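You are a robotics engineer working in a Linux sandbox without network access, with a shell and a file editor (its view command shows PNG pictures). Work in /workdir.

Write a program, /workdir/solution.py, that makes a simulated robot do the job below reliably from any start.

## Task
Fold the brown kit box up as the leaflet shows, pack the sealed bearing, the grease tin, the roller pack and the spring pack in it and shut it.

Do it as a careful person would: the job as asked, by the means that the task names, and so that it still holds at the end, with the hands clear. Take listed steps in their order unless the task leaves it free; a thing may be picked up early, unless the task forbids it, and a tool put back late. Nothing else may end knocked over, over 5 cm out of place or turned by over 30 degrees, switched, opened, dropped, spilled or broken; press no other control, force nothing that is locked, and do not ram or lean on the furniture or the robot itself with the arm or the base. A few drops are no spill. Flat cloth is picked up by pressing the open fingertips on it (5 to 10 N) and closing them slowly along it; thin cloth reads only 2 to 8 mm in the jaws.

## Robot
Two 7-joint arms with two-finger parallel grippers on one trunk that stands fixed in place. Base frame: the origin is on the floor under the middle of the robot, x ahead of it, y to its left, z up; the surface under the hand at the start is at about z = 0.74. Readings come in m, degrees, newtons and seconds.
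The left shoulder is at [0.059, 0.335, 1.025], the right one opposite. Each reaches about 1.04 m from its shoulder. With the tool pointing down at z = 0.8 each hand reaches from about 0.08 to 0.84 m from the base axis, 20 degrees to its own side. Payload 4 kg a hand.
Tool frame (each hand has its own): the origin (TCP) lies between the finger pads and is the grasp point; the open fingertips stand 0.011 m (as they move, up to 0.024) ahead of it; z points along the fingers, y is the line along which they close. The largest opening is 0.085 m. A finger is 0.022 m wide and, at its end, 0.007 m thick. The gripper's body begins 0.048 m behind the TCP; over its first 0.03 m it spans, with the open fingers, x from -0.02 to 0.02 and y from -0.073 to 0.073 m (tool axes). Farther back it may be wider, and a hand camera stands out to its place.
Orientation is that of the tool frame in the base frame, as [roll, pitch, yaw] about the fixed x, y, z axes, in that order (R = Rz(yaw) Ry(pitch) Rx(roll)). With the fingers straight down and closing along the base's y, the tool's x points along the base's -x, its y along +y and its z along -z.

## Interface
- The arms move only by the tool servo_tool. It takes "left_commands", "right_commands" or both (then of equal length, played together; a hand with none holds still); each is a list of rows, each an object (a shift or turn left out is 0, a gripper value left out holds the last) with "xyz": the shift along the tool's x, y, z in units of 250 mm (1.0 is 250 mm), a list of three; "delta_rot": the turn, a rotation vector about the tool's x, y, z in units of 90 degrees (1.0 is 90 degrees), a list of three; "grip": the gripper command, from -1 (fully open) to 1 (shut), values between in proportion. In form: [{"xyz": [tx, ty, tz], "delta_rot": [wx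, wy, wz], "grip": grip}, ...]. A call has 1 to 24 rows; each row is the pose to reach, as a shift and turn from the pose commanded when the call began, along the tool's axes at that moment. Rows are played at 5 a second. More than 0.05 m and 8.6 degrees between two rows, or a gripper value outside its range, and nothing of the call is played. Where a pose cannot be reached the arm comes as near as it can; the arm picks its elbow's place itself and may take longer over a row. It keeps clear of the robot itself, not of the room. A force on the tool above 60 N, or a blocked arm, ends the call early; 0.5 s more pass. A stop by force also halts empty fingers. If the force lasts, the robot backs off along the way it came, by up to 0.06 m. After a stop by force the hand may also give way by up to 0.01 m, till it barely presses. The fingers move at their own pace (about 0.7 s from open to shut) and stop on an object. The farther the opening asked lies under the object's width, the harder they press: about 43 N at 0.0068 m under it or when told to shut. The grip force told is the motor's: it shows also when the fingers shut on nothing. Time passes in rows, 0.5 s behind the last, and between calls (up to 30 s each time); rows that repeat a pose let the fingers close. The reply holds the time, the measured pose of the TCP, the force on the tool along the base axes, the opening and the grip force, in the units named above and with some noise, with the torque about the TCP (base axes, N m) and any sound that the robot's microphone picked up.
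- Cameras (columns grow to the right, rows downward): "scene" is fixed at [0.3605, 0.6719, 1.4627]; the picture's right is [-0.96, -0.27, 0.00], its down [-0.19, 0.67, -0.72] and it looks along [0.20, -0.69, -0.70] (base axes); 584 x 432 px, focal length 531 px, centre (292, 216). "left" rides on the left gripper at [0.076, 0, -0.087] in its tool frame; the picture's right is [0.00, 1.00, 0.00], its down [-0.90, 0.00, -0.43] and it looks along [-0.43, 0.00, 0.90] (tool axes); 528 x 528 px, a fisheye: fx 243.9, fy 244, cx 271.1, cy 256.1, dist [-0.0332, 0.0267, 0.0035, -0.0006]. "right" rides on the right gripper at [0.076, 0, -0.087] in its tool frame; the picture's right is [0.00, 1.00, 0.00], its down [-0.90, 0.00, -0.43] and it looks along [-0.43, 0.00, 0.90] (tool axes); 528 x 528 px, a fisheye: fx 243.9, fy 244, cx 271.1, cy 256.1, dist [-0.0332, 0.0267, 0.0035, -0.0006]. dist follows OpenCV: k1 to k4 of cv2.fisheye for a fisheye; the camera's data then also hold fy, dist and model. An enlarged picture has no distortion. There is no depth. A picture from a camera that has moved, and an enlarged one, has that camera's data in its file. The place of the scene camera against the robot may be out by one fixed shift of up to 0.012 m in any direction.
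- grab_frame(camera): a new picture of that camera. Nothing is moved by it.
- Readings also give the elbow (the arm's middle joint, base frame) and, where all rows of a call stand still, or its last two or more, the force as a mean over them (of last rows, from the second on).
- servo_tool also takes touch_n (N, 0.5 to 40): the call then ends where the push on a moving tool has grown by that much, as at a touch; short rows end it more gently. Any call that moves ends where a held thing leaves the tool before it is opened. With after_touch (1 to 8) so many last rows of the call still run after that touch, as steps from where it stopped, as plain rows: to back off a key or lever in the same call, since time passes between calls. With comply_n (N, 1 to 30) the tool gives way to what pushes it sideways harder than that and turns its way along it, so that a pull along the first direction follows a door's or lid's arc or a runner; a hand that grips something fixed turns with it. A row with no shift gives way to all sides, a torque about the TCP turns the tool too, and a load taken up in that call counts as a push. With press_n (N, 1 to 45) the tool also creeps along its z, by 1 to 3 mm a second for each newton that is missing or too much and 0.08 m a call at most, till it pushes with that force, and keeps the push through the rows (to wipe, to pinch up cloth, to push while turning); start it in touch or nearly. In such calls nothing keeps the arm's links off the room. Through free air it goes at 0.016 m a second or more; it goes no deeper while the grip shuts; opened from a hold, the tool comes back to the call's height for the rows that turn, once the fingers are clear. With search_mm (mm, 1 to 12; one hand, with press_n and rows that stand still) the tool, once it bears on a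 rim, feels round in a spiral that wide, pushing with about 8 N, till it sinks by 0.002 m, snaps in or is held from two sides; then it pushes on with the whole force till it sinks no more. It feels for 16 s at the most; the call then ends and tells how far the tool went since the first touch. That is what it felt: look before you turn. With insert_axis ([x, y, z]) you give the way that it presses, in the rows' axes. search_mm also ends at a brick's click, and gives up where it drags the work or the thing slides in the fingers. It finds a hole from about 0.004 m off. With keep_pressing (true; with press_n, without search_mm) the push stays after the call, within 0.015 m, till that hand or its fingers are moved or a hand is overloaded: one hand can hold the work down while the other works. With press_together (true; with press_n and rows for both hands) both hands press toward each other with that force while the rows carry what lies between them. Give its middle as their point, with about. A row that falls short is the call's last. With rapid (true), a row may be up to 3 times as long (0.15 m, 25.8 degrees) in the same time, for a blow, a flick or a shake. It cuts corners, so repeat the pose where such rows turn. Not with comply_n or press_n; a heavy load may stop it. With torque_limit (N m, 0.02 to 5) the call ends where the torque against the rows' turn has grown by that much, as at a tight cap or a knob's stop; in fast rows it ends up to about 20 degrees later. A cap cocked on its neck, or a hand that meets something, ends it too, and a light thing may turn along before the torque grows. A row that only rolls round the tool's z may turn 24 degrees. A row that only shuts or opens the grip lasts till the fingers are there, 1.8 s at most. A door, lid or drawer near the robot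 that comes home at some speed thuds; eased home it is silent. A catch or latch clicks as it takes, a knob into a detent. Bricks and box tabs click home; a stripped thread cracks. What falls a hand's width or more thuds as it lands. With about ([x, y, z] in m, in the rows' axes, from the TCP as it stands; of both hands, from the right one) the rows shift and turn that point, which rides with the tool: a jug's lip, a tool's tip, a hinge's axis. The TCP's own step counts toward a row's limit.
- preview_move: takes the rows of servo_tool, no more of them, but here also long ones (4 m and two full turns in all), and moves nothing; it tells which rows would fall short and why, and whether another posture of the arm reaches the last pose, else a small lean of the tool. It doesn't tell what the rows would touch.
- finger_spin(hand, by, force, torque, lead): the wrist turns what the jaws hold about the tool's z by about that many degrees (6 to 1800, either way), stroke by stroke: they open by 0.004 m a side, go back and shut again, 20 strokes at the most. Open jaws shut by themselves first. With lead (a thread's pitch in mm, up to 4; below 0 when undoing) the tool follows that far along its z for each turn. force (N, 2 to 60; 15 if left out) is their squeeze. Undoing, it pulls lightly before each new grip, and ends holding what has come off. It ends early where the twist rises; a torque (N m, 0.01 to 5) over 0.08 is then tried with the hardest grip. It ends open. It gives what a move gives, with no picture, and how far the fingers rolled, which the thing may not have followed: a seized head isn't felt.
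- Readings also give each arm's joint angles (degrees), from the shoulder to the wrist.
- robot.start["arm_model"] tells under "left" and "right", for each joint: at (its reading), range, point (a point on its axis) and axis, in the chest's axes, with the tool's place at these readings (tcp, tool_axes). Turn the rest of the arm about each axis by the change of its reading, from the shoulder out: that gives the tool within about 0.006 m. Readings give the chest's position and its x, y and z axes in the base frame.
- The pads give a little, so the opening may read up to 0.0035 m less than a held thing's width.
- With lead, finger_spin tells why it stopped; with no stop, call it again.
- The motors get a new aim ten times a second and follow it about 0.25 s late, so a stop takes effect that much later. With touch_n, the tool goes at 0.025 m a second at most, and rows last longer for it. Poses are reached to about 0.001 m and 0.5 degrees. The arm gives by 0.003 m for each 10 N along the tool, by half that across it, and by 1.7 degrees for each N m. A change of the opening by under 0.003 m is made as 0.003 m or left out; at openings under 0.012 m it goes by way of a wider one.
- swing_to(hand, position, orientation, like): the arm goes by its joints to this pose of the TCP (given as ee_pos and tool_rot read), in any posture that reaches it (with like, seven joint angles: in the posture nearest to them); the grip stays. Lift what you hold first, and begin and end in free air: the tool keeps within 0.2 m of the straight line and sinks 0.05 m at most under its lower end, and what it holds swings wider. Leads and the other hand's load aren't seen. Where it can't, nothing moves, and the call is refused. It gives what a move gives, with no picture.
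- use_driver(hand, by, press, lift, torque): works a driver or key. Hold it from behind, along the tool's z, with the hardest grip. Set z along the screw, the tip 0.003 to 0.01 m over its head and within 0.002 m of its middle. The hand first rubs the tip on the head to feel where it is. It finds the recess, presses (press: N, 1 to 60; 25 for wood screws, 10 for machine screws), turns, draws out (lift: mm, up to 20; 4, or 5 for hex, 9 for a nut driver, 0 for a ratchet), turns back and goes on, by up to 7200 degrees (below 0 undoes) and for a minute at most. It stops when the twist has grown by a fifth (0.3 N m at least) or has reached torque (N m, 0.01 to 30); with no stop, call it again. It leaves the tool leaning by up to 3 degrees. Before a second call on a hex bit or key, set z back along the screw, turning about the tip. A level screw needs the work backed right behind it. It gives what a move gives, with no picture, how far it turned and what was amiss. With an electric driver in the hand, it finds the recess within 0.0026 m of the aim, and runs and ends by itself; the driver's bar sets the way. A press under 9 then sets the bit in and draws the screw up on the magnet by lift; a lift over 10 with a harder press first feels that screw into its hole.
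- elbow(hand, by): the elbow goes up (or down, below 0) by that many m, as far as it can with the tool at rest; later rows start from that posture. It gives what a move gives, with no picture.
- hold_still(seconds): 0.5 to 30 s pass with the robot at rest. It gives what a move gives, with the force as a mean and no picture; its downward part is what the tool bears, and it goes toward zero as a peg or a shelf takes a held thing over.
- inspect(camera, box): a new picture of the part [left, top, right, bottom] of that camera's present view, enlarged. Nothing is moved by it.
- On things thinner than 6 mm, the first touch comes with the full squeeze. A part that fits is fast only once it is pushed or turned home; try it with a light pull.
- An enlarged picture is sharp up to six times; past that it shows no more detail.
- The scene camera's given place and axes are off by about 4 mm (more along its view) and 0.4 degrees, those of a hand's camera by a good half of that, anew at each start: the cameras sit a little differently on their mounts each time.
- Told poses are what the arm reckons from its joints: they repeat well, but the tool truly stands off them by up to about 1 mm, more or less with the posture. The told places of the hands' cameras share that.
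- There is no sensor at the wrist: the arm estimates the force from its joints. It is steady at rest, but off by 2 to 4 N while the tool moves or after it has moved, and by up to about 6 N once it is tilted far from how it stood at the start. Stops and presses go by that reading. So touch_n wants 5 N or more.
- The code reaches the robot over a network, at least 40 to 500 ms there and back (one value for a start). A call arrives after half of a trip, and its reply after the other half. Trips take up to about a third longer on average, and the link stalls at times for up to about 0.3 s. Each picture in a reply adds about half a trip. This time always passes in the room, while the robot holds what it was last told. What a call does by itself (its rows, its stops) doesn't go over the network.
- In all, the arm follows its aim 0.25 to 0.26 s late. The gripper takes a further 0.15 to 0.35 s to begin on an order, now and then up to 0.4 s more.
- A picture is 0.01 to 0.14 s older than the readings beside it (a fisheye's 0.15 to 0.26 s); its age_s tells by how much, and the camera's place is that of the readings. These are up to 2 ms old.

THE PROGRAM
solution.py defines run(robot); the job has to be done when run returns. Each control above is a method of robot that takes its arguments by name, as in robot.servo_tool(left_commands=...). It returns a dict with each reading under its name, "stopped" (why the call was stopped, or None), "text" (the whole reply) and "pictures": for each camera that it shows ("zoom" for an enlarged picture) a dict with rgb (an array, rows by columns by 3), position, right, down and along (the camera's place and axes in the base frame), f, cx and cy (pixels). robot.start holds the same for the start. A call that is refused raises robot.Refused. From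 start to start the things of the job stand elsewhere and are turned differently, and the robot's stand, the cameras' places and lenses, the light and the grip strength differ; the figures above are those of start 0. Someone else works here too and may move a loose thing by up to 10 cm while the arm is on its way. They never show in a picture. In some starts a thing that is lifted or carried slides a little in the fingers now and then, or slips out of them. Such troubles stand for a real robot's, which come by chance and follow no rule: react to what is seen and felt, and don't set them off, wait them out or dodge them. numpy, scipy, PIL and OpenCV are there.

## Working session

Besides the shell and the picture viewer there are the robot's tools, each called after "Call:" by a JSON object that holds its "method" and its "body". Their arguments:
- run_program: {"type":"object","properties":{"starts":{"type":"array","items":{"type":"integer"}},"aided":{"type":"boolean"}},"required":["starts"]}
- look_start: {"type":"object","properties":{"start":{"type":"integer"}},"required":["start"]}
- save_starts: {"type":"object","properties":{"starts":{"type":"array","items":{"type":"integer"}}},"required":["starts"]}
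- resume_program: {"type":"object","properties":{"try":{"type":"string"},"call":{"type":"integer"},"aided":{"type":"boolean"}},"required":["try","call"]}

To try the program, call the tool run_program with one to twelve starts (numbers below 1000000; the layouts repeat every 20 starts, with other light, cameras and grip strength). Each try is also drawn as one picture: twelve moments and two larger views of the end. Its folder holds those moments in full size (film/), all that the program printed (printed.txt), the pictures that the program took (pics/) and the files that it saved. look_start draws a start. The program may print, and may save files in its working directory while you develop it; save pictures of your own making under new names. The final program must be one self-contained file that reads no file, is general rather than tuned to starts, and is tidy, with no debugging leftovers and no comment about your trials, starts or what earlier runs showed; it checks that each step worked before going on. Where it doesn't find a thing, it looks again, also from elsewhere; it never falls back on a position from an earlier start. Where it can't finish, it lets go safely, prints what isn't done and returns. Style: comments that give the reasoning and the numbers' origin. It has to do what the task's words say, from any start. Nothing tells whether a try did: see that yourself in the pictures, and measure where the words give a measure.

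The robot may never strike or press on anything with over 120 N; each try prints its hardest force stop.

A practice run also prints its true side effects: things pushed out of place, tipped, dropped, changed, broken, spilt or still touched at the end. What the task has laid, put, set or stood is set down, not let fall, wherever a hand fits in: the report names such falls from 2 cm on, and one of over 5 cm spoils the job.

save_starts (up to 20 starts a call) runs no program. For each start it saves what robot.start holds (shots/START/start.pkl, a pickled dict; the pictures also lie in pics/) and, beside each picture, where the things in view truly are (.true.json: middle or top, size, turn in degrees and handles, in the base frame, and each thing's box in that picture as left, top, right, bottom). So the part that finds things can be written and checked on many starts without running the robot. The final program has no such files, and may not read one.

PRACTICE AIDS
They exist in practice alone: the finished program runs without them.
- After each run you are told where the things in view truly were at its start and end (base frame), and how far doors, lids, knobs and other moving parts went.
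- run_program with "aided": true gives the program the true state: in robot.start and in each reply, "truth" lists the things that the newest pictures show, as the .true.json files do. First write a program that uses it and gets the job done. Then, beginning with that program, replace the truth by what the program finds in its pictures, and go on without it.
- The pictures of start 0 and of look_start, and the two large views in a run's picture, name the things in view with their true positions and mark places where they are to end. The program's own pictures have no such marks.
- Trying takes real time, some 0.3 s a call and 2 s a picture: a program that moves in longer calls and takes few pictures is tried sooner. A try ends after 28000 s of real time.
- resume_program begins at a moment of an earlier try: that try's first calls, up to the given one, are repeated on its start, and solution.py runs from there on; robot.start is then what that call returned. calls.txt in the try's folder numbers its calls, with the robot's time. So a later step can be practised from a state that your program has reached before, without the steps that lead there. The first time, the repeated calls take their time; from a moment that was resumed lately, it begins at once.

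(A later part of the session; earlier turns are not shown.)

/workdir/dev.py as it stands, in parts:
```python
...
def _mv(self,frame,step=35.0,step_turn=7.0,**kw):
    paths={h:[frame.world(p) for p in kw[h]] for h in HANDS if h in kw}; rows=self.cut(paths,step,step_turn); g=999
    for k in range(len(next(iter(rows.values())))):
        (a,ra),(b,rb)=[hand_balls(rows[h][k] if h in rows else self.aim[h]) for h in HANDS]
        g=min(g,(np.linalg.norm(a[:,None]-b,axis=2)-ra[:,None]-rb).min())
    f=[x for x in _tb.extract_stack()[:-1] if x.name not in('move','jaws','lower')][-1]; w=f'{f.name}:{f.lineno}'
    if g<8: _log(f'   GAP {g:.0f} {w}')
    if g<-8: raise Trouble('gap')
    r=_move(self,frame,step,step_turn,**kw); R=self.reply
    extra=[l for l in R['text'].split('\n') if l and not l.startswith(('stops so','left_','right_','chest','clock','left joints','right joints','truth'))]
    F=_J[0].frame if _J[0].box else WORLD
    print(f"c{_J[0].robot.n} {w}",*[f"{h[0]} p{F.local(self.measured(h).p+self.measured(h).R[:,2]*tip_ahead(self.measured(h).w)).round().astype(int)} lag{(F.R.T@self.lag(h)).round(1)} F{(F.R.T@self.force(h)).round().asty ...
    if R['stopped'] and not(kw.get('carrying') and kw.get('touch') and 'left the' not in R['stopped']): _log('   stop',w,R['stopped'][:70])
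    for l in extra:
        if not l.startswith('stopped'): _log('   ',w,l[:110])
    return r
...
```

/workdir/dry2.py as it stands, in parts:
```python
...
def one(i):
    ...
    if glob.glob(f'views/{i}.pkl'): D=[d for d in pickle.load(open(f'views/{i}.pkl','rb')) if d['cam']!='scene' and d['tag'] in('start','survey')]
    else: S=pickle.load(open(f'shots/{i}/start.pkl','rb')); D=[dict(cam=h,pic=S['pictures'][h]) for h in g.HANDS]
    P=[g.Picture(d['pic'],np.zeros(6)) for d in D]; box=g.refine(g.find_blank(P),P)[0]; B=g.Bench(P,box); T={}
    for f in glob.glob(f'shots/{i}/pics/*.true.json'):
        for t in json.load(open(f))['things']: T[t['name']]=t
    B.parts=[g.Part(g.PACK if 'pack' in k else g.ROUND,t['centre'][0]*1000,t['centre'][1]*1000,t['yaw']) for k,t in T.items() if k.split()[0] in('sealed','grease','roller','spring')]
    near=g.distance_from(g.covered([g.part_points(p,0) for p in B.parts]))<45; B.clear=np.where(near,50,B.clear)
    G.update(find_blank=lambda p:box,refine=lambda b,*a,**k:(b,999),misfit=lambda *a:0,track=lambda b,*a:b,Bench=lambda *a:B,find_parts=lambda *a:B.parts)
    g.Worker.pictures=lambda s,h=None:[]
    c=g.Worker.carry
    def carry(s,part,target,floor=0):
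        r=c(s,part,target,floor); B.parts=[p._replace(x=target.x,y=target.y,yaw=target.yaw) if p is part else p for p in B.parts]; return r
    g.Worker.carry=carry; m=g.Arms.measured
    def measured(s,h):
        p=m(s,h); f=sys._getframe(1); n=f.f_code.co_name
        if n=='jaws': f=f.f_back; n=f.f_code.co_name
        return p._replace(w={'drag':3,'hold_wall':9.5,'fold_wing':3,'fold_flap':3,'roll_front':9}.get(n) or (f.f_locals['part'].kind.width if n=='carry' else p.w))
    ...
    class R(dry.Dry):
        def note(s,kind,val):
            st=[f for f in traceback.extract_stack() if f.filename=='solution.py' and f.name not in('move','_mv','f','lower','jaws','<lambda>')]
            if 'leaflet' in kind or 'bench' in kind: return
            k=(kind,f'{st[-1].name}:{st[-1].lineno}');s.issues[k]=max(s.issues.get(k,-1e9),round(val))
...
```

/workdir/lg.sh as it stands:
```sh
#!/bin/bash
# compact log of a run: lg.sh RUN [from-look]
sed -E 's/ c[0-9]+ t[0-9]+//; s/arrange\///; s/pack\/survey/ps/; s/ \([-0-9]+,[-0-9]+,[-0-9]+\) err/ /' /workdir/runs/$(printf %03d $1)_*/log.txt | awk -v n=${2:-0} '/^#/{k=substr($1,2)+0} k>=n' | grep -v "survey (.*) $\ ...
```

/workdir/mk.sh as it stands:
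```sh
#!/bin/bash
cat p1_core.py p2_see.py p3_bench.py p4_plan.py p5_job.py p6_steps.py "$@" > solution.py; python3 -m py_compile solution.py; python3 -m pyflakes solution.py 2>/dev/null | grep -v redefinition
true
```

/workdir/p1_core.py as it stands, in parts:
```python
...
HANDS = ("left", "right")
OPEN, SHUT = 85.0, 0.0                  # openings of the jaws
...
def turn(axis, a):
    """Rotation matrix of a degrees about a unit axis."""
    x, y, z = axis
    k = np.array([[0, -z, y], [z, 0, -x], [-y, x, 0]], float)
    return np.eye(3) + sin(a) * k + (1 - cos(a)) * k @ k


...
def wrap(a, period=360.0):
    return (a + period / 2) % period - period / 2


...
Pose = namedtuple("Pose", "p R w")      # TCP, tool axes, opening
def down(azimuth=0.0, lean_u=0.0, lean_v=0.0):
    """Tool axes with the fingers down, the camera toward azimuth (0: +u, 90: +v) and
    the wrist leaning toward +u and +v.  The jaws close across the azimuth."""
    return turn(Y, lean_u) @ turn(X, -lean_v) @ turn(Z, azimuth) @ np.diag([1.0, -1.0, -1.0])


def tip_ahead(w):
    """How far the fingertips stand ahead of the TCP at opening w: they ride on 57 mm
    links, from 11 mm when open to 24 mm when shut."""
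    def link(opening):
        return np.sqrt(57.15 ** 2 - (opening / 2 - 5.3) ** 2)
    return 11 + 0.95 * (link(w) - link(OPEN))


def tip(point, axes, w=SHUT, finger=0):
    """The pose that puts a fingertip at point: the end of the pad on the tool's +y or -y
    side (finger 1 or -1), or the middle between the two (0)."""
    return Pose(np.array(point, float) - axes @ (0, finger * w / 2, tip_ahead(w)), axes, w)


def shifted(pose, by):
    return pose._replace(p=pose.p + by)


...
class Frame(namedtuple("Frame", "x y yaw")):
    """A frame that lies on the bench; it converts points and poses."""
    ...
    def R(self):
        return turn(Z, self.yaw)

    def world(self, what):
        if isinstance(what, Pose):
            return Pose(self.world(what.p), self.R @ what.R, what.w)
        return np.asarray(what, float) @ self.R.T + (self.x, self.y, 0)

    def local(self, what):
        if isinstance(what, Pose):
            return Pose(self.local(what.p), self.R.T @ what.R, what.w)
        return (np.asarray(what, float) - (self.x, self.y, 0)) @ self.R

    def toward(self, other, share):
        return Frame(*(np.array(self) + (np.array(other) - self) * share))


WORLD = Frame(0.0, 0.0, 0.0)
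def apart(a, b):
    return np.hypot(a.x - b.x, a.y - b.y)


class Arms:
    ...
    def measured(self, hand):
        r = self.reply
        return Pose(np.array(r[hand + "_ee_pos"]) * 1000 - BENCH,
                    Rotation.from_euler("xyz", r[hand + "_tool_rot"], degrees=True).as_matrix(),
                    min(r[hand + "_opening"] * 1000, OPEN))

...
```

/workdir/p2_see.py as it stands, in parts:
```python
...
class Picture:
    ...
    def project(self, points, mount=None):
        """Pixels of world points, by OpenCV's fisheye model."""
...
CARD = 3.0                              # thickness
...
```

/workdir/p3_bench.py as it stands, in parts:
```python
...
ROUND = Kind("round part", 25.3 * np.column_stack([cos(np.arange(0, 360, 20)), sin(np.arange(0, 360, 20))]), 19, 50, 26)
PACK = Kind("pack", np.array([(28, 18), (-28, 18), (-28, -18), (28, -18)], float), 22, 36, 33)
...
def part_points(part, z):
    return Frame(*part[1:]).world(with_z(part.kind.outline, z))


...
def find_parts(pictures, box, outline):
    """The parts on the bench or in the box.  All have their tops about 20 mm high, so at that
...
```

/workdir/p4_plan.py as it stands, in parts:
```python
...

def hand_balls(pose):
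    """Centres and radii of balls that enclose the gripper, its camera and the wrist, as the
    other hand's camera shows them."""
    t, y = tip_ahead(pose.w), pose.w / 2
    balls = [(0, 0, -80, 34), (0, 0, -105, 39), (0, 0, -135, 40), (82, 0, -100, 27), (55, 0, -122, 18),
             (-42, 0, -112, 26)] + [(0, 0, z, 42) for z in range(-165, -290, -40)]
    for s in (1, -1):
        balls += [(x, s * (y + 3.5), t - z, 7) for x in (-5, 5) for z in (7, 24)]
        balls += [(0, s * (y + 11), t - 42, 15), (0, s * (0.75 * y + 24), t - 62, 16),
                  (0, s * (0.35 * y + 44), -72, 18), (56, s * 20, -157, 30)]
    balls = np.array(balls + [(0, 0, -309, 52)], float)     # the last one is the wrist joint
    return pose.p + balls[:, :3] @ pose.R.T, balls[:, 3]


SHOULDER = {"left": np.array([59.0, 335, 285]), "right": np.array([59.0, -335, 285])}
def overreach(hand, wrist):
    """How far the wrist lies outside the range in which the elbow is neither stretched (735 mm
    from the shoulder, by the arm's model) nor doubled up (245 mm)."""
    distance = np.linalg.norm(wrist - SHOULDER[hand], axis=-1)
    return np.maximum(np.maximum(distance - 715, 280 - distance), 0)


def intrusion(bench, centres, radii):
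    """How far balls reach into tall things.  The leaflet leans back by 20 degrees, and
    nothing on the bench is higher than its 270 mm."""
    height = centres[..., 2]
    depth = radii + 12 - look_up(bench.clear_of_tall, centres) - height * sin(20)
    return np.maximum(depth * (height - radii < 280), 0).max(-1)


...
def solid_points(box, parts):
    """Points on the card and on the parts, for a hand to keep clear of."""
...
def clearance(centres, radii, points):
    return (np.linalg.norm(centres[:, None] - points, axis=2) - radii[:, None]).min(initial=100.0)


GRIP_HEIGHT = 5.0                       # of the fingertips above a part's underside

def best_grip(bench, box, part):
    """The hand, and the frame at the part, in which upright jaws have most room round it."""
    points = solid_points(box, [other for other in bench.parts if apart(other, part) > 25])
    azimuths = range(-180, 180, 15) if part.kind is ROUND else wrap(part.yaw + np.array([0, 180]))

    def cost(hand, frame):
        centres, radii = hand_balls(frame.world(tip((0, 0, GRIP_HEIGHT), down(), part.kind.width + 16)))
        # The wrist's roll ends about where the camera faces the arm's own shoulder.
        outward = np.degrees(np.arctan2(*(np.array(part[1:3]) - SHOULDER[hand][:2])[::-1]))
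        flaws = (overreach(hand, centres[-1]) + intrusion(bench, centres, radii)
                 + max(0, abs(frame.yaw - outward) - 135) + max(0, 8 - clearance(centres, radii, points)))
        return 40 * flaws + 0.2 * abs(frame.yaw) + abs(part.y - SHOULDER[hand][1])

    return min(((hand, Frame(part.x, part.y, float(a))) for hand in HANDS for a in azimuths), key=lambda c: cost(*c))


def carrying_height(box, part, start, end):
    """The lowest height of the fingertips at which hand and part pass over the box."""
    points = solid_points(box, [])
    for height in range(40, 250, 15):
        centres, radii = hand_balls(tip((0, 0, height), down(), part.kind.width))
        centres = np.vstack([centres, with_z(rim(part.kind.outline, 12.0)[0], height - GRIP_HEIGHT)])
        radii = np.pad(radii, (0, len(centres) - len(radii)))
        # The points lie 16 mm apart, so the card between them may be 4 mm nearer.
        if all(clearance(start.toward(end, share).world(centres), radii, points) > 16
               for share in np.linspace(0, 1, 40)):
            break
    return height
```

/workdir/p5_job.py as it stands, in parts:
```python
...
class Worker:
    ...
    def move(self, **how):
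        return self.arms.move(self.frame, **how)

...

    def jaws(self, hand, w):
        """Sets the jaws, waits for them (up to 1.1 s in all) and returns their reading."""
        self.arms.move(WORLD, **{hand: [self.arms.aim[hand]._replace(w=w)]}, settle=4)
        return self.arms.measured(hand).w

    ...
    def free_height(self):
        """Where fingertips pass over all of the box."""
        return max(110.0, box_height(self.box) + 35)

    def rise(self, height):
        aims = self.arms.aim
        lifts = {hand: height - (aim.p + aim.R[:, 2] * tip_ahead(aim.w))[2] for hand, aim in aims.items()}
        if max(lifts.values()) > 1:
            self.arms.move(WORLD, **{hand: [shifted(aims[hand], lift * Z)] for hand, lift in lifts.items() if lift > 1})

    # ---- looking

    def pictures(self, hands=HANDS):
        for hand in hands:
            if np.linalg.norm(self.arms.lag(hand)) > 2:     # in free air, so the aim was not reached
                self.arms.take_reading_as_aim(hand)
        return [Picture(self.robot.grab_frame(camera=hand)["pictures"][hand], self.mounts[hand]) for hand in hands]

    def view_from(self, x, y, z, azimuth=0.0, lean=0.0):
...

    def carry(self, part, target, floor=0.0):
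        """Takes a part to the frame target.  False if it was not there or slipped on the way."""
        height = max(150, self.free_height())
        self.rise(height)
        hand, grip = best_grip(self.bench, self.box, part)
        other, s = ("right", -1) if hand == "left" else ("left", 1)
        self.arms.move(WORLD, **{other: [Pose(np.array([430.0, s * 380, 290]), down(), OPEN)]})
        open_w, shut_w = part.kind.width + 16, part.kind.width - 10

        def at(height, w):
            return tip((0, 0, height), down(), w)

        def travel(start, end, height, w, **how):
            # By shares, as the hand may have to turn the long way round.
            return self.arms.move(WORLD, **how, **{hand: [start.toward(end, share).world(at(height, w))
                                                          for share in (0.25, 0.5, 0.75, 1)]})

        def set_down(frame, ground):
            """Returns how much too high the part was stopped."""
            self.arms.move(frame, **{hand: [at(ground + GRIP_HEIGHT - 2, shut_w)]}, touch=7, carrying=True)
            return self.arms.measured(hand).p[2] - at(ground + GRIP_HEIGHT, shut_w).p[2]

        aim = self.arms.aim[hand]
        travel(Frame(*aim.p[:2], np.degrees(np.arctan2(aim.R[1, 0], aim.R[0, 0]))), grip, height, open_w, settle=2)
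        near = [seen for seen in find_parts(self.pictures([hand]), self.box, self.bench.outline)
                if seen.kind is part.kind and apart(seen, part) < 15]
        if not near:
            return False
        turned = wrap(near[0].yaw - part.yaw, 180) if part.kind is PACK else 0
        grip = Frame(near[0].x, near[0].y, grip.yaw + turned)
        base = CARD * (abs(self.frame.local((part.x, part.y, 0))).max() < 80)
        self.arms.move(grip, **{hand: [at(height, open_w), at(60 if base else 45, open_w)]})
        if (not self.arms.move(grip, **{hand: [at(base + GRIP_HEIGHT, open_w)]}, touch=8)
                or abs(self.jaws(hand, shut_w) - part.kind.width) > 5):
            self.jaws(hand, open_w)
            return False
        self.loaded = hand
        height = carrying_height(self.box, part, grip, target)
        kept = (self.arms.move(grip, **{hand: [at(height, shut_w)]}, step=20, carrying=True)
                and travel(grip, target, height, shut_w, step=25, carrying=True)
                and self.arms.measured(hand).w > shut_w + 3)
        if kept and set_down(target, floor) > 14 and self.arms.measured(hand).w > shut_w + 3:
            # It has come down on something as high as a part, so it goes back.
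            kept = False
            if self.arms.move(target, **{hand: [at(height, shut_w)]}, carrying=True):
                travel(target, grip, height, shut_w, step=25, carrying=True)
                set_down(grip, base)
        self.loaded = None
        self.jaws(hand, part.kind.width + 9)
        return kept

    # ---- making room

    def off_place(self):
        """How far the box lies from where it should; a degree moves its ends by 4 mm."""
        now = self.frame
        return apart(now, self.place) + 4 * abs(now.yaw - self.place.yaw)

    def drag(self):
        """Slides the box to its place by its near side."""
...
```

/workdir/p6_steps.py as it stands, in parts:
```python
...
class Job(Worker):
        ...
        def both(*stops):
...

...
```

```bash
cd /workdir; python3 - <<'E'
import re
s=open('p4_plan.py').read()
s=s.replace('''def intrusion(bench, centres, radii):''','''def within_reach(hand, pose):
    """The pose, leaning about its fingertips as little as it takes to bring the wrist into range."""
    point = fingertips(pose)
    outward = (point - SHOULDER[hand]) * (1, 1, 0)
    across = np.cross(Z, outward / np.linalg.norm(outward))
    leans = (tip(point, turn(across, a) @ pose.R, pose.w) for a in sorted(range(-30, 31), key=abs))
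    return min(leans, key=lambda lean: overreach(hand, lean.p - WRIST * lean.R[:, 2]))


def intrusion(bench, centres, radii):''')
s=s.replace('''def hand_balls(pose):''','''WRIST = 309.0                           # how far the wrist joint lies behind the TCP, by the arm's model


def hand_balls(pose):''')
s=s.replace("balls = np.array(balls + [(0, 0, -309, 52)], float)     # the last one is the wrist joint","balls = np.array(balls + [(0, 0, -WRIST, 52)], float)")
a=s.index('def best_grip'); b=s.index('def carrying_height')
s=s[:a]+'''def best_grip(bench, box, part):
    """The hand, the frame at the part and the tool's axes in it that give the jaws most room."""
    points = solid_points(box, [other for other in bench.parts if apart(other, part) > 25])
    azimuths = range(-180, 180, 15) if part.kind is ROUND else wrap(part.yaw + np.array([0, 180]))
    grips = []
    for hand in HANDS:
        outward = np.degrees(np.arctan2(*(np.array(part[1:3]) - SHOULDER[hand][:2])[::-1]))
        for frame in (Frame(part.x, part.y, float(a)) for a in azimuths):
            pose = within_reach(hand, frame.world(tip((0, 0, GRIP_HEIGHT), down(), part.kind.width + 16)))
            centres, radii = hand_balls(pose)
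            # The wrist's roll ends about where the camera faces the arm's own shoulder.
            flaws = (overreach(hand, centres[-1]) + intrusion(bench, centres, radii)
                     + max(0, abs(frame.yaw - outward) - 135) + max(0, 8 - clearance(centres, radii, points)))
            # A lean that sets one finger lower than the other is worse than one across that.
            lean = abs(pose.R[2, :2]) @ (400, 1600)
            cost = 40 * flaws + lean + 0.2 * abs(frame.yaw) + abs(part.y - SHOULDER[hand][1])
            grips.append((cost, hand, frame, frame.local(pose).R))
    return min(grips, key=lambda grip: grip[0])[1:]


'''+s[b:]
s=s.replace("def carrying_height(box, part, start, end):","def carrying_height(box, part, axes, start, end):").replace("hand_balls(tip((0, 0, height), down(), part.kind.width))","hand_balls(tip((0, 0, height), axes, part.kind.width))")
open('p4_plan.py','w').write(s)

s=open('p1_core.py').read()
s=s.replace('''def shifted(pose, by):''','''def fingertips(pose):
    return pose.p + pose.R[:, 2] * tip_ahead(pose.w)


def shifted(pose, by):''')
open('p1_core.py','w').write(s)

s=open('p5_job.py').read()
a=s.index('    def rise(self'); b=s.index('    # ---- looking')
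s=s[:a]+'''    def rise(self, height):
        paths = {hand: [within_reach(hand, shifted(aim, (height - fingertips(aim)[2]) * Z))]
                 for hand, aim in self.arms.aim.items() if fingertips(aim)[2] < height - 1}
        if paths:
            self.arms.move(WORLD, **paths)

'''+s[b:]
a=s.index('    def carry(self'); b=s.index('    # ---- making room')
s=s[:a]+'''    def carry(self, part, target, floor=0.0):
        """Takes a part to the frame target.  False if it was not there or slipped on the way."""
        height = max(150, self.free_height())
        self.rise(height)
        hand, grip, axes = best_grip(self.bench, self.box, part)
        other, s = ("right", -1) if hand == "left" else ("left", 1)
        self.arms.move(WORLD, **{other: [Pose(np.array([430.0, s * 380, 290]), down(), OPEN)]})
        open_w, shut_w = part.kind.width + 16, part.kind.width - 10
        # Leaning jaws have a corner that is lower than their middle.
        low = GRIP_HEIGHT + abs(axes[2, :2]) @ (8, open_w / 2)

        def at(frame, height, w=shut_w):
            return within_reach(hand, frame.world(tip((0, 0, height), axes, w)))

        def go(*path, **how):
            return self.arms.move(WORLD, **{hand: path}, **how)

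        def way(start, end, height, w=shut_w):
            # By shares, as the hand may have to turn the long way round.
            return [at(start.toward(end, share), height, w) for share in (0.25, 0.5, 0.75, 1)]

        def holding():
            return self.arms.measured(hand).w > shut_w + 3

        def set_down(frame, ground):
            """Returns how much too high the part was stopped."""
            go(at(frame, ground + low - 2), touch=7, carrying=True)
            return self.arms.measured(hand).p[2] - at(frame, ground + low).p[2]

        aim = self.arms.aim[hand]
        go(*way(Frame(*aim.p[:2], np.degrees(np.arctan2(aim.R[1, 0], aim.R[0, 0]))), grip, height, open_w), settle=2)
        picture, = self.pictures([hand])
        if picture.at(picture.bench, picture.project(part_points(part, part.kind.height / 2)[None])).mean() > 0.8:
            return False
        for seen in find_parts([picture], self.box, self.bench.outline):
            if seen.kind is part.kind and apart(seen, part) < 15:
                grip = Frame(seen.x, seen.y, grip.yaw + wrap(seen.yaw - part.yaw, 180) * (part.kind is PACK))
        base = CARD * (abs(self.frame.local((part.x, part.y, 0))).max() < 80)
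        go(at(grip, height, open_w), at(grip, 60 if base else 45, open_w))
        if not go(at(grip, base + low, open_w), touch=8) or abs(self.jaws(hand, shut_w) - part.kind.width) > 5:
            self.jaws(hand, open_w)
            return False
        self.loaded = hand
        height = carrying_height(self.box, part, axes, grip, target) + low - GRIP_HEIGHT
        kept = go(at(grip, height), *way(grip, target, height), step=22, carrying=True) and holding()
        if kept and set_down(target, floor) > 14 and holding():
            # It has come down on something as high as a part, so it goes back.
            kept = False
            if go(at(target, height), *way(target, grip, height), step=22, carrying=True):
                set_down(grip, base)
        self.loaded = None
        self.jaws(hand, part.kind.width + 9)
        return kept

'''+s[b:]
s=s.replace("hand, grip = best_grip(self.bench, self.box, part)\n                spot","hand, grip, _ = best_grip(self.bench, self.box, part)\n                spot")
open('p5_job.py','w').write(s)
E
sed -i 's/| cut -c1-${3:-120} |/| cut -c1-${3:-120} | awk "!s[\\$0]++" |/' lg.sh; cat lg.sh | tail -1
sed -i "s/if n=='jaws': f=f.f_back; n=f.f_code.co_name/if n in('jaws','holding'): f=f.f_back; n=f.f_code.co_name/; s/g.Worker.pictures=lambda s,h=None:\[\]/g.Worker.pictures=lambda s,h=None:[type('P',(),dict(bench=0,at=lambda *a:np.zeros(1),project=lambda *a:0))()]/" dry2.py
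sed -i "s/if x.name not in('move','jaws','lower')/if x.name not in('move','jaws','lower','go')/" dev.py; sed -i "s/not in('move','_mv','f','lower','jaws','<lambda>')/not in('move','_mv','f','lower','jaws','go','<lambda>')/" dry2.py
./mk.sh dev.py; time python3 dry2.py 8 17 15 4 2 19 | cut -c1-500
```

```text
sed -E 's/ c[0-9]+ t[0-9]+//; s/arrange\///; s/pack\/survey/ps/; s/ \([-0-9]+,[-0-9]+,[-0-9]+\) err/ /' /workdir/runs/$(printf %03d $1)_*/log.txt | awk -v n=${2:-0} '/^#/{k=substr($1,2)+0} k>=n' | grep -v "survey (.*) $\|ps (.*) $\|   moved [sgr]" | cut -c1-${3:-120} | awk "!s[\$0]++" | tr -s ' ' | tr '\n' '|'; echo
The box is folded, packed and shut.
The box is folded, packed and shut.
The box is folded, packed and shut.
The box is folded, packed and shut.
The box is folded, packed and shut.
The box is folded, packed and shut.
8 t774 calls 396 r jump@hold_wall:1304=26; links@tuck_wings:1422=6GAP -1 tuck_wings:1422 GAP 0 fold_side:1177 GAP 1 fold_side:1178 GAP 7 fold_side:1187
17 t753 calls 386 links@tuck_wings:1422=7; r jump@tuck_wings:1422=28; r unreached@tuck_wings:1422=45; r limit j4@tuck_wings:1422=6GAP -1 tuck_wings:1422 GAP 0 fold_side:1177 GAP 1 fold_side:1178 GAP 7 fold_side:1187
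15 t746 calls 384 links@tuck_wings:1422=6GAP -1 tuck_wings:1422 GAP 0 fold_side:1177 GAP 1 fold_side:1178 GAP 7 fold_side:1187
4 t773 calls 396 l limit j4@pinch_ear:1202=0; links@tuck_wings:1422=7GAP -1 tuck_wings:1422 GAP 0 fold_side:1177 GAP 1 fold_side:1178 GAP 7 fold_side:1187
2 t729 calls 377 links@tuck_wings:1422=7GAP -1 tuck_wings:1422 GAP 0 fold_side:1177 GAP 1 fold_side:1178 GAP 7 fold_side:1187
19 t748 calls 387 links@tuck_wings:1422=7; r limit j6@tuck_wings:1422=3GAP -1 tuck_wings:1422 GAP 0 fold_side:1177 GAP 1 fold_side:1178 GAP 7 fold_side:1187
real	0m42.689s
user	1m15.250s
sys	0m0.725s
```

Call:
{"method": "run_program", "body": {"starts": [8], "aided": true}}

```text
start 8: the program ran to its end; ended at 1047 s after 535 calls; force stops 0; side effects: none; picture: runs/054_start8/film.png
truly, at the start (base frame, m): brown kit box middle [0.586, 0.17, 0.741], turned 168.0 degrees; sealed bearing middle [0.491, 0.392, 0.749], turned 53.0 degrees; brown kit box inside top [0.586, 0.168, 0.743], turned 168.0 degrees; grease tin middle [0.763, 0.349, 0.75], turned 43.0 degrees; roller pack middle [0.446, -0.204, 0.751], turned -106.0 degrees; spring pack middle [0.774, -0.242, 0.751], turned -151.0 degrees; brown kit box right front ear middle [0.507, 0.302, 0.741], turned to -0.0 degrees (shut 90.0, open 0.0); brown kit box inner wall middle [0.622, 0.333, 0.741], turned to 0.0 degrees (shut 90.0, open 0.0); brown kit box wall top middle [0.616, 0.306, 0.741], turned to -0.0 degrees (shut 90.0, open 0.0); brown kit box lid flap middle [0.519, -0.142, 0.741], turned to 0.0 degrees (shut 90.0, open 0.0); brown kit box front wall middle [0.61, 0.278, 0.741], turned to -0.0 degrees (shut 90.0, open 0.0); brown kit box lid middle [0.54, -0.043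, 0.741], turned to 0.0 degrees (shut 90.0, open 0.0); brown kit box right side middle [0.483, 0.192, 0.741], turned to 0.0 degrees (shut 90.0, open 0.0); brown kit box left lid wing middle [0.633, -0.066, 0.741], turned to 0.0 degrees (shut 90.0, open 0.0); brown kit box right lid wing middle [0.446, -0.025, 0.741], turned to 0.0 degrees (shut 90.0, open 0.0); yellow plug middle [0.469, -0.352, 0.747], turned -90.0 degrees
truly, at the end (base frame, m): brown kit box middle [0.494, 0.144, 0.741], turned 179.0 degrees; sealed bearing middle [0.46, 0.17, 0.752], turned 51.0 degrees; brown kit box inside top [0.494, 0.143, 0.743], turned 179.0 degrees; grease tin middle [0.527, 0.17, 0.753], turned 42.0 degrees; roller pack middle [0.46, 0.109, 0.754], turned -180.0 degrees; spring pack middle [0.53, 0.109, 0.754], turned 179.0 degrees; brown kit box right lid wing middle [0.402, -0.009, 0.854], turned to 48.6 degrees (shut 90.0, open 0.0); brown kit box lid flap middle [0.491, -0.055, 0.933], turned to 52.2 degrees (shut 90.0, open 0.0); brown kit box right side middle [0.412, 0.145, 0.766], turned to 89.1 degrees (shut 90.0, open 0.0); brown kit box lid middle [0.491, -0.021, 0.844], turned to 18.3 degrees (shut 90.0, open 0.0); brown kit box right back ear middle [0.438, 0.064, 0.766], turned to 95.6 degrees (shut 90.0, open 0.0); brown kit box wall top middle [0.495, 0.228, 0.791], turned to 84.5 degrees (shut 90.0, open 0.0); brown kit box back wall middle [0.492, 0.039, 0.758], turned to 41.1 degrees (shut 90.0, open 0.0); brown kit box inner wall middle [0.495, 0.224, 0.767], turned to 94.6 degrees (shut 90.0, open 0.0); brown kit box left lid wing middle [0.582, -0.012, 0.854], turned to 46.6 degrees (shut 90.0, open 0.0); brown kit box front wall middle [0.495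, 0.231, 0.766], turned to 89.4 degrees (shut 90.0, open 0.0)
truly, parts that move: brown kit box right front ear turns from 90 (shut) to 0 (open) degrees: -0 at the start, -0 to 169.5 on the way, 89.6 at the end; brown kit box inner wall turns from 90 (shut) to 0 (open) degrees: 0 at the start, 0 to 109.2 on the way, 94.6 at the end; brown kit box wall top turns from 90 (shut) to 0 (open) degrees: -0 at the start, -0 to 98.4 on the way, 84.5 at the end; brown kit box lid flap turns from 90 (shut) to 0 (open) degrees: 0 at the start, -0.6 to 104 on the way, 52.2 at the end; brown kit box front wall turns from 90 (shut) to 0 (open) degrees: -0 at the start, -0 to 98 on the way, 89.4 at the end; brown kit box lid turns from 90 (shut) to 0 (open) degrees: 0 at the start, -1.2 to 46.5 on the way, 18.3 at the end; brown kit box right side turns from 90 (shut) to 0 (open) degrees: 0 at the start, 0 to 133.5 on the way, 89.1 at the end; brown kit box left lid wing turns from 90 (shut) to 0 (open) degrees: 0 at the start, 0 to 94.3 on the way, 46.6 at the end
Not done: gap
```

```bash
cd /workdir; ./lg.sh 54 0 | cut -c1-2500; tail -8 runs/054_*/moves.txt | cut -c1-200; sed -n 1418,1426p solution.py
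```

```text
 place [538. 135. -12.] cost 277 [('p', 444, -202), ('p', 769, -242), ('r', 490, 392), ('r', 762, 351)]| carry p [ 444. -202. 74.] -> [ 436. -288. 74.] True| place [534. 143. -12.] cost 156 [('p', 770, -242), ('p', 434, -286), ('r', 490, 392), ('r', 762, 350)]|#2 look (-1.2,-0.3,-0.5) |#3 look (-1.8,0.3,-0.5) Ns=24/28 |#4 look (-0.8,0.0,-0.5) Ns=29/32 |#5 look (-0.8,0.1,-0.5) Ns=68/68 | place [554. 119. -9.] cost 265 [('p', 771, -242), ('p', 435, -285), ('r', 490, 392), ('r', 763, 350)]|#7 look (-0.7,-0.0,-0.6) | moved brown kit box [0.586, 0.17, 0.741] -> [0.554, 0.119, 0.742] tilt 0|#8 look (-1.1,0.4,-0.5) |#9 look (-1.1,0.7,-0.5) Fs=28 |#10 look (-1.0,0.5,-0.5) Fs=69 |#11 look (-1.2,0.6,-0.5) Nf=83/91 |#12 look LOST (-1.2,0.6,-0.5) Ff=90/92 |#13 look (-0.5,1.6,-0.3) Ff=94/92 Nf=92/91 |#14 look (-0.7,0.8,-0.5) Nb=97/91 |#15 look (-0.7,1.0,-0.4) Fb=100 |#16 look (-1.4,1.0,-0.4) F=4/0 T=0/10 I=3/1 |#17 look (-1.4,0.5,-0.4) F=48/49 T=16/12 I=-3/1 |#18 look (-1.1,0.5,-0.3) F=48/49 T=42/54 I=65/50 Ff=94/88 Nb=97/82 |#19 look (-2.0,-0.1,-0.4) F=92/90 T=80/78 I=100/101 Ns=90/89 | seat_tabs:1289 heard: click, click|#20 look (-1.7,0.2,-0.5) T=90/86 I=90/94 | place [494. 140. 0.] cost 151 [('p', 770, -242), ('p', 436, -286), ('r', 490, 393), ('r', 762, 350)]|#22 look (-1.7,0.1,-0.5) | moved brown kit box [0.556, 0.128, 0.741] -> [0.494, 0.139, 0.741] tilt 0|#23 look (-1.2,0.4,-0.4) |#24 look (-0.5,0.8,-0.6) B=25 L=1/-1 Nb=90/96 |#25 look (-1.2,1.3,-0.4) B=28 L=2/-0 Fw=43 |#26 look (-1.4,0.8,-0.3) B=28 L=1/-0 Nw=47/49 |#27 look (-1.4,1.6,-0.2) B=29 L=-0/-0 P=51/52 |#28 ps (-0.8,3.8,-0.3) P=47/52 Fs=90/89 |#31 ps (-0.6,2.3,-0.3) P=52/52 Fw=47/47 Fb=90/95 | carry p [ 770. -242. 33.] -> [527. 108. -1.] True|#32 ps (-0.7,3.7,-0.3) P=47/52 | carry r [490. 394. 0.] -> [461.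 169. -1.] True| carry p [ 436. -286. 72.] -> [459. 110. -1.] True| carry r [763. 350. 0.] -> [527. 169. -1.] True|#39 look (-1.6,1.4,-0.3) |#40 look (-1.2,2.3,-0.2) B=39 L=21/18 P=53/52 | GAP 2 tuck_wings:1421| GAP -13 tuck_wings:1422|
c525 bend_lid:1406 r p[   0 -381  178] lag[-0.3 -1.3 -0.9] F[ 1 -1 -2] w0.0 
c526 bend_lid:1407 r p[   0 -263   63] lag[ 0.3 -0.5 -0.6] F[ 1  2 -2] w0.0 
c528 bend_lid:1408 r p[ -1  11 143] lag[-1.3 -0.5 -1. ] F[ 0  1 -1] w0.0 
c529 bend_lid:1409 r p[   0 -233  111] lag[-0.4 -0.6 -0.8] F[ 4  1 -4] w0.0 
c530 bend_lid:1410 r p[   0 -303  111] lag[-0.3 -0.7 -0.3] F[ 1  1 -2] w0.0 
c531 rise:878 r p[   0 -303  253] lag[ 0.2 -0.3 -0.6] F[ 2  1 -4] w0.0 
c532 look:935 l p[-51 120 344] lag[-0.8  0.4  0.6] F[ 2  0 -3] w84.7 r p[-130 -150  343] lag[ 0.1  0.1 -0.7] F[ 2  1 -1] w85.0 
c535 tuck_wings:1421 l p[-130  -33  245] lag[0.4 0.9 0.4] F[ 3  0 -1] w0.0 
        rest = self.box["back wall"], self.box["lid"]
        start = both((130, *rest, 0))
        above = self.free_height() - on_lid(*rest, 115)[2]
        self.move(left=[shifted(start["left"][0], above * Z + 150 * Y)])
        self.move(**{hand: [shifted(path[0], above * Z), path[0]] for hand, path in start.items()})
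        self.move(**both((112, *rest, 0), (112, 60, 20, 18), (112, 78, 20, 18), (100, 80, 20, 24), (91, 82, 20, 28),
                         (85.5, 84, 20, 29), *((85.5, 90, lid, 29) for lid in (30, 42, 52, 62))), step=8, settle=1)
        self.move(**both((100, 90, 62, 29)), step=8)
        self.box.update({"back wall": 87.0, "lid": 66.0, "far wing": 87.0, "near wing": 87.0})
```

```bash
cd /workdir; python3 - <<'E'
s=open('p6_steps.py').read()
old=s[s.index("        self.move(left=[shifted(start[\"left\"][0], above * Z + 150 * Y)])"):s.index("        self.move(**both((112, *rest, 0)")]
new='''        over = {hand: shifted(path[0], above * Z) for hand, path in start.items()}
        self.move(left=[shifted(over["left"], 200 * Y)], right=[shifted(over["right"], -60 * Y)])
        self.move(**{hand: [over[hand], *start[hand]] for hand in HANDS})
'''
s=s.replace(old,new)
open('p6_steps.py','w').write(s)
E
./mk.sh dev.py; python3 dry2.py 8 17 | cut -c1-500; grep -n "c53[2-5]\|^53[2-5]\| 53[2-5] " runs/054_*/calls.txt | cut -c1-150; sed -n 1418,1424p solution.py
```

```text
The box is folded, packed and shut.
The box is folded, packed and shut.
8 t774 calls 396 r jump@hold_wall:1304=26GAP 0 fold_side:1177 GAP 1 fold_side:1178 GAP 7 fold_side:1187
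17 t753 calls 386 r jump@tuck_wings:1422=31; r unreached@tuck_wings:1422=33; r limit j4@tuck_wings:1422=6; r unreached@tuck_wings:1423=41; r limit j4@tuck_wings:1423=6; r limit j6@tuck_wings:1423=4GAP 0 fold_side:1177 GAP 1 fold_side:1178 GAP 7 fold_side:1187
532:532 1043.5 s servo_tool
533:533 1043.6 s grab_frame
534:534 1043.9 s grab_frame
535:535 1046.9 s servo_tool
        rest = self.box["back wall"], self.box["lid"]
        start = both((130, *rest, 0))
        above = self.free_height() - on_lid(*rest, 115)[2]
        over = {hand: shifted(path[0], above * Z) for hand, path in start.items()}
        self.move(left=[shifted(over["left"], 200 * Y)], right=[shifted(over["right"], -60 * Y)])
        self.move(**{hand: [over[hand], *start[hand]] for hand in HANDS})
        self.move(**both((112, *rest, 0), (112, 60, 20, 18), (112, 78, 20, 18), (100, 80, 20, 24), (91, 82, 20, 28),
```

```bash
cd /workdir; python3 - <<'E'
s=open('p6_steps.py').read()
old=s[s.index("        over = {hand: shifted(path[0], above * Z)"):s.index("        self.move(**both((112, *rest, 0)")]
new='''        over = {hand: self.reachable(hand, shifted(path[0], above * Z)) for hand, path in start.items()}
        self.move(left=[shifted(over["left"], 200 * Y)], right=[shifted(over["right"], -60 * Y)])
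        self.move(**{hand: [over[hand], *start[hand]] for hand in HANDS})
'''
s=s.replace(old,new)
open('p6_steps.py','w').write(s)
s=open('p5_job.py').read()
s=s.replace('''    def jaws(self, hand, w):''','''    def reachable(self, hand, pose):
        return self.frame.local(within_reach(hand, self.frame.world(pose)))

    def jaws(self, hand, w):''')
open('p5_job.py','w').write(s)
E
./mk.sh dev.py; python3 dry2.py 17 5 | cut -c1-500; grep place /tmp/log17.txt /tmp/log5.txt | cut -c1-70
```

```text
The box is folded, packed and shut.
The box is folded, packed and shut.
17 t753 calls 386 GAP 0 fold_side:1180 GAP 1 fold_side:1181 GAP 7 fold_side:1190
5 t795 calls 407 GAP 0 fold_side:1180 GAP 1 fold_side:1181 GAP 7 fold_side:1190
/tmp/log17.txt:   place [543.  25.   1.] cost 200 [('r', 850, 191), ('
/tmp/log17.txt:   place [543.  25.   1.] cost 200 [('r', 850, 191), ('
/tmp/log17.txt:   place [543.  25.   1.] cost 3 [('r', 850, 191), ('r'
/tmp/log5.txt:   place [548.  40.   0.] cost 406 [('r', 504, 393), ('r
/tmp/log5.txt:   place [548.  40.   0.] cost 286 [('r', 504, 393), ('r
/tmp/log5.txt:   place [548.  40.   0.] cost 166 [('r', 504, 393), ('r
/tmp/log5.txt:   place [548.  40.   0.] cost 166 [('r', 504, 393), ('r
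/tmp/log5.txt:   place [548.  40.   0.] cost 0 [('r', 504, 393), ('r',
```

Call:
{"method": "run_program", "body": {"starts": [8], "aided": true}}

```text
start 8: the program ran to its end; ended at 1022 s after 516 calls; force stops 0; side effects: none; picture: runs/055_start8/film.png
truly, at the start (base frame, m): brown kit box middle [0.586, 0.17, 0.741], turned 168.0 degrees; sealed bearing middle [0.491, 0.392, 0.749], turned 53.0 degrees; brown kit box inside top [0.586, 0.168, 0.743], turned 168.0 degrees; grease tin middle [0.763, 0.349, 0.75], turned 43.0 degrees; roller pack middle [0.446, -0.204, 0.751], turned -106.0 degrees; spring pack middle [0.774, -0.242, 0.751], turned -151.0 degrees; brown kit box right front ear middle [0.507, 0.302, 0.741], turned to -0.0 degrees (shut 90.0, open 0.0); brown kit box inner wall middle [0.622, 0.333, 0.741], turned to 0.0 degrees (shut 90.0, open 0.0); brown kit box wall top middle [0.616, 0.306, 0.741], turned to -0.0 degrees (shut 90.0, open 0.0); brown kit box lid flap middle [0.519, -0.142, 0.741], turned to 0.0 degrees (shut 90.0, open 0.0); brown kit box front wall middle [0.61, 0.278, 0.741], turned to -0.0 degrees (shut 90.0, open 0.0); brown kit box lid middle [0.54, -0.043, 0.741], turned to 0.0 degrees (shut 90.0, open 0.0); brown kit box right side middle [0.483, 0.192, 0.741], turned to 0.0 degrees (shut 90.0, open 0.0); brown kit box left lid wing middle [0.633, -0.066, 0.741], turned to 0.0 degrees (shut 90.0, open 0.0); brown kit box right lid wing middle [0.446, -0.025, 0.741], turned to 0.0 degrees (shut 90.0, open 0.0); yellow plug middle [0.469, -0.352, 0.747], turned -90.0 degrees
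truly, at the end (base frame, m): brown kit box middle [0.538, 0.146, 0.741], turned 169.0 degrees; sealed bearing middle [0.489, 0.179, 0.752], turned 40.0 degrees; brown kit box inside top [0.537, 0.144, 0.743], turned 169.0 degrees; grease tin middle [0.541, 0.17, 0.753], turned 27.0 degrees; roller pack middle [0.484, 0.118, 0.754], turned 169.0 degrees; spring pack middle [0.541, 0.107, 0.754], turned 170.0 degrees; brown kit box lid flap middle [0.507, -0.008, 0.946], turned to 45.9 degrees (shut 90.0, open 0.0); brown kit box right lid wing middle [0.418, 0.026, 0.855], turned to 21.5 degrees (shut 90.0, open 0.0); brown kit box lid middle [0.509, 0.002, 0.85], turned to 37.9 degrees (shut 90.0, open 0.0); brown kit box wall top middle [0.554, 0.228, 0.791], turned to 85.3 degrees (shut 90.0, open 0.0); brown kit box front wall middle [0.554, 0.231, 0.766], turned to 89.4 degrees (shut 90.0, open 0.0); brown kit box inner wall middle [0.553, 0.224, 0.767], turned to 93.9 degrees (shut 90.0, open 0.0); brown kit box right back ear middle [0.469, 0.077, 0.766], turned to 95.2 degrees (shut 90.0, open 0.0); brown kit box right side middle [0.457, 0.162, 0.766], turned to 88.9 degrees (shut 90.0, open 0.0); brown kit box left lid wing middle [0.604, -0.01, 0.855], turned to 20.9 degrees (shut 90.0, open 0.0); brown kit box back wall middle [0.517, 0.042, 0.756], turned to 37.2 degrees (shut 90.0, open 0.0)
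truly, parts that move: brown kit box right front ear turns from 90 (shut) to 0 (open) degrees: -0 at the start, -0 to 169.7 on the way, 89.9 at the end; brown kit box inner wall turns from 90 (shut) to 0 (open) degrees: 0 at the start, 0 to 108.5 on the way, 93.9 at the end; brown kit box wall top turns from 90 (shut) to 0 (open) degrees: -0 at the start, -0 to 98.5 on the way, 85.3 at the end; brown kit box lid flap turns from 90 (shut) to 0 (open) degrees: 0 at the start, -0.6 to 103.9 on the way, 45.9 at the end; brown kit box front wall turns from 90 (shut) to 0 (open) degrees: -0 at the start, -0 to 97.7 on the way, 89.4 at the end; brown kit box lid turns from 90 (shut) to 0 (open) degrees: 0 at the start, -1.1 to 90.4 on the way, 37.9 at the end; brown kit box right side turns from 90 (shut) to 0 (open) degrees: 0 at the start, 0 to 133.4 on the way, 88.9 at the end; brown kit box left lid wing turns from 90 (shut) to 0 (open) degrees: 0 at the start, 0 to 94.7 on the way, 20.9 at the end
Not done: the wings are not in
```

```bash
cd /workdir; ./lg.sh 55 30 | cut -c1-1500; grep -A8 -m1 tuck_wings runs/055_*/moves.txt | cut -c1-220; grep -n "both\|tuck\|wing" close_e1.py | head -20
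```

```text
#32 look (-1.0,0.2,0.0) |#33 look (-0.5,1.3,0.0) B=40 L=19/18 |#34 look (-0.6,0.6,-0.2) B=34 L=41/33 P=42/51 Fw=27 Nw=24/24 |#35 look (-1.3,0.5,-0.0) B=34 L=41/36 Fw=23 Nw=22/21 |#36 look (-1.1,0.9,0.1) B=34 L=41/38 Fw=21 Nw=21/22 |#37 look (-1.4,0.5,0.7) B=34 L=41/38 P=42/46 Fw=20 Nw=21/22 |
c477 tuck_wings:1425 l p[-130   17  245] lag[-0.4 -0.   0.3] F[2 1 0] w0.0 r p[ 130 -243  245] lag[ 0.2 -0.2 -0.4] F[0 1 0] w0.0 
c478 tuck_wings:1426 l p[-131 -182  132] lag[-0.6  0.5  0. ] F[3 1 1] w0.0 r p[ 130 -184  132] lag[ 0.2 -0.8  0.7] F[1 1 0] w0.0 
c480 tuck_wings:1427 l p[-86  29  79] lag[-0.3  0.2  0.5] F[ 1 -1  3] w0.0 r p[84 27 79] lag[-1.1 -1.2  0.3] F[0 1 1] w0.0 
c481 tuck_wings:1429 l p[-100   29   79] lag[-0.1  0.3  0.5] F[ 4 -2  1] w0.0 r p[99 27 79] lag[-0.6 -1.5 -0.2] F[2 0 0] w0.0 
c482 rise:881 l p[-100   29  161] lag[-0.2  0.7  0.4] F[ 2  0 -2] w0.0 r p[ 99  28 160] lag[-1.2 -0.6 -0.4] F[-1  2 -2] w0.0 
c483 tuck_wings:1432 l p[-100  179  160] lag[-0.3  0.5 -0.4] F[ 2 -1 -2] w0.0 
c484 look:938 l p[-50 120 250] lag[-0.4  0.1 -0.4] F[ 2  2 -2] w85.0 r p[-130 -151  251] lag[ 0.1 -1.4  0.4] F[1 1 0] w85.0 
c487 tuck_wings:1425 l p[-130   44  257] lag[-0.1  0.4 -0.2] F[ 4  1 -2] w0.0 r p[ 130 -218  258] lag[ 0.6 -0.8  0.1] F[ 0  1 -1] w0.0 
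c488 tuck_wings:1426 l p[-130 -156  140] lag[-0.2  0.3  0.4] F[ 2  0 -1] w0.0 r p[ 130 -158  140] lag[-0.1 -1.1 -0.1] F[1 0 0] w0.0 
```

```bash
cd /workdir; cat close_e1.py | cut -c1-220 | head -70
```

```text
ONLY=("B","lid","Lw","Rw","flap")
def run(robot):
    b=B(robot); b.truth(['left','right','scene'])
    c0=b.c.copy()
    def look(tag): print(tag,b.last['left_contact_force'],b.last['right_contact_force'],b.last['left_opening']); b.truth(['left','right','scene']); b.c=c0; b.yaw=0
    Rr=ori(0,0,-30)
    b.move(left=[rise(b,'left',190)],right=[rise(b,'right',190)])
    b.move(left=[b.tip((-60,60,190),ori(0,0,15),85)],right=[b.tip((60,-130,170),Rr,0)])
    b.move(right=[b.tip((0,-120,120),Rr,0),b.tip((0,-110,36),Rr,0),b.tip((0,-95,36),Rr,0)]); 
    def P(phi,th,lean,off=0,r=28):
        H=np.array(chain(89,91-phi,163)); ps=phi-th
        q=H+r*np.array([cosd(ps),sind(ps)])+(1.5+off)*np.array([-sind(ps),cosd(ps)])
        return b.tip((0,*q),ori(0,0,lean),85,-1)
    b.move(left=[P(27,52,15,30),P(27,52,15,2)]); 
    b.move(left=[P(phi,th,15) for phi,th in ((30,65),(30,80),(29,92),(25,102),(19,106),(14,105),(11,103))],step=.006,settle=1); look('in')
    b.move(left=[P(11,103,15,10),P(14,103,15,12)],step=.006);b.move(left=[rise(b,'left',130)]); look('free')
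    R=ori(0,0,15)
    b.move(left=[b.tip((0,60,100),R,0)],settle=2)
    for z in (70,62,56,53,51,49,47):
        b.move(left=[b.tip((0,60,z),R,0)],settle=2,step=.008); b.show('left',str(z)); look(z)
    b.move(left=[b.tip((0,60,100),R,0)],right=[b.tip((0,-115,36),Rr,0)],step=.01); look('free')
    b.move(left=[b.tip((-40,120,190),R,0)],right=[b.tip((0,-150,190),Rr,0)]); look('free')
    robot.hold_still(seconds=30); look('30')
    robot.hold_still(seconds=30); look('60')
```

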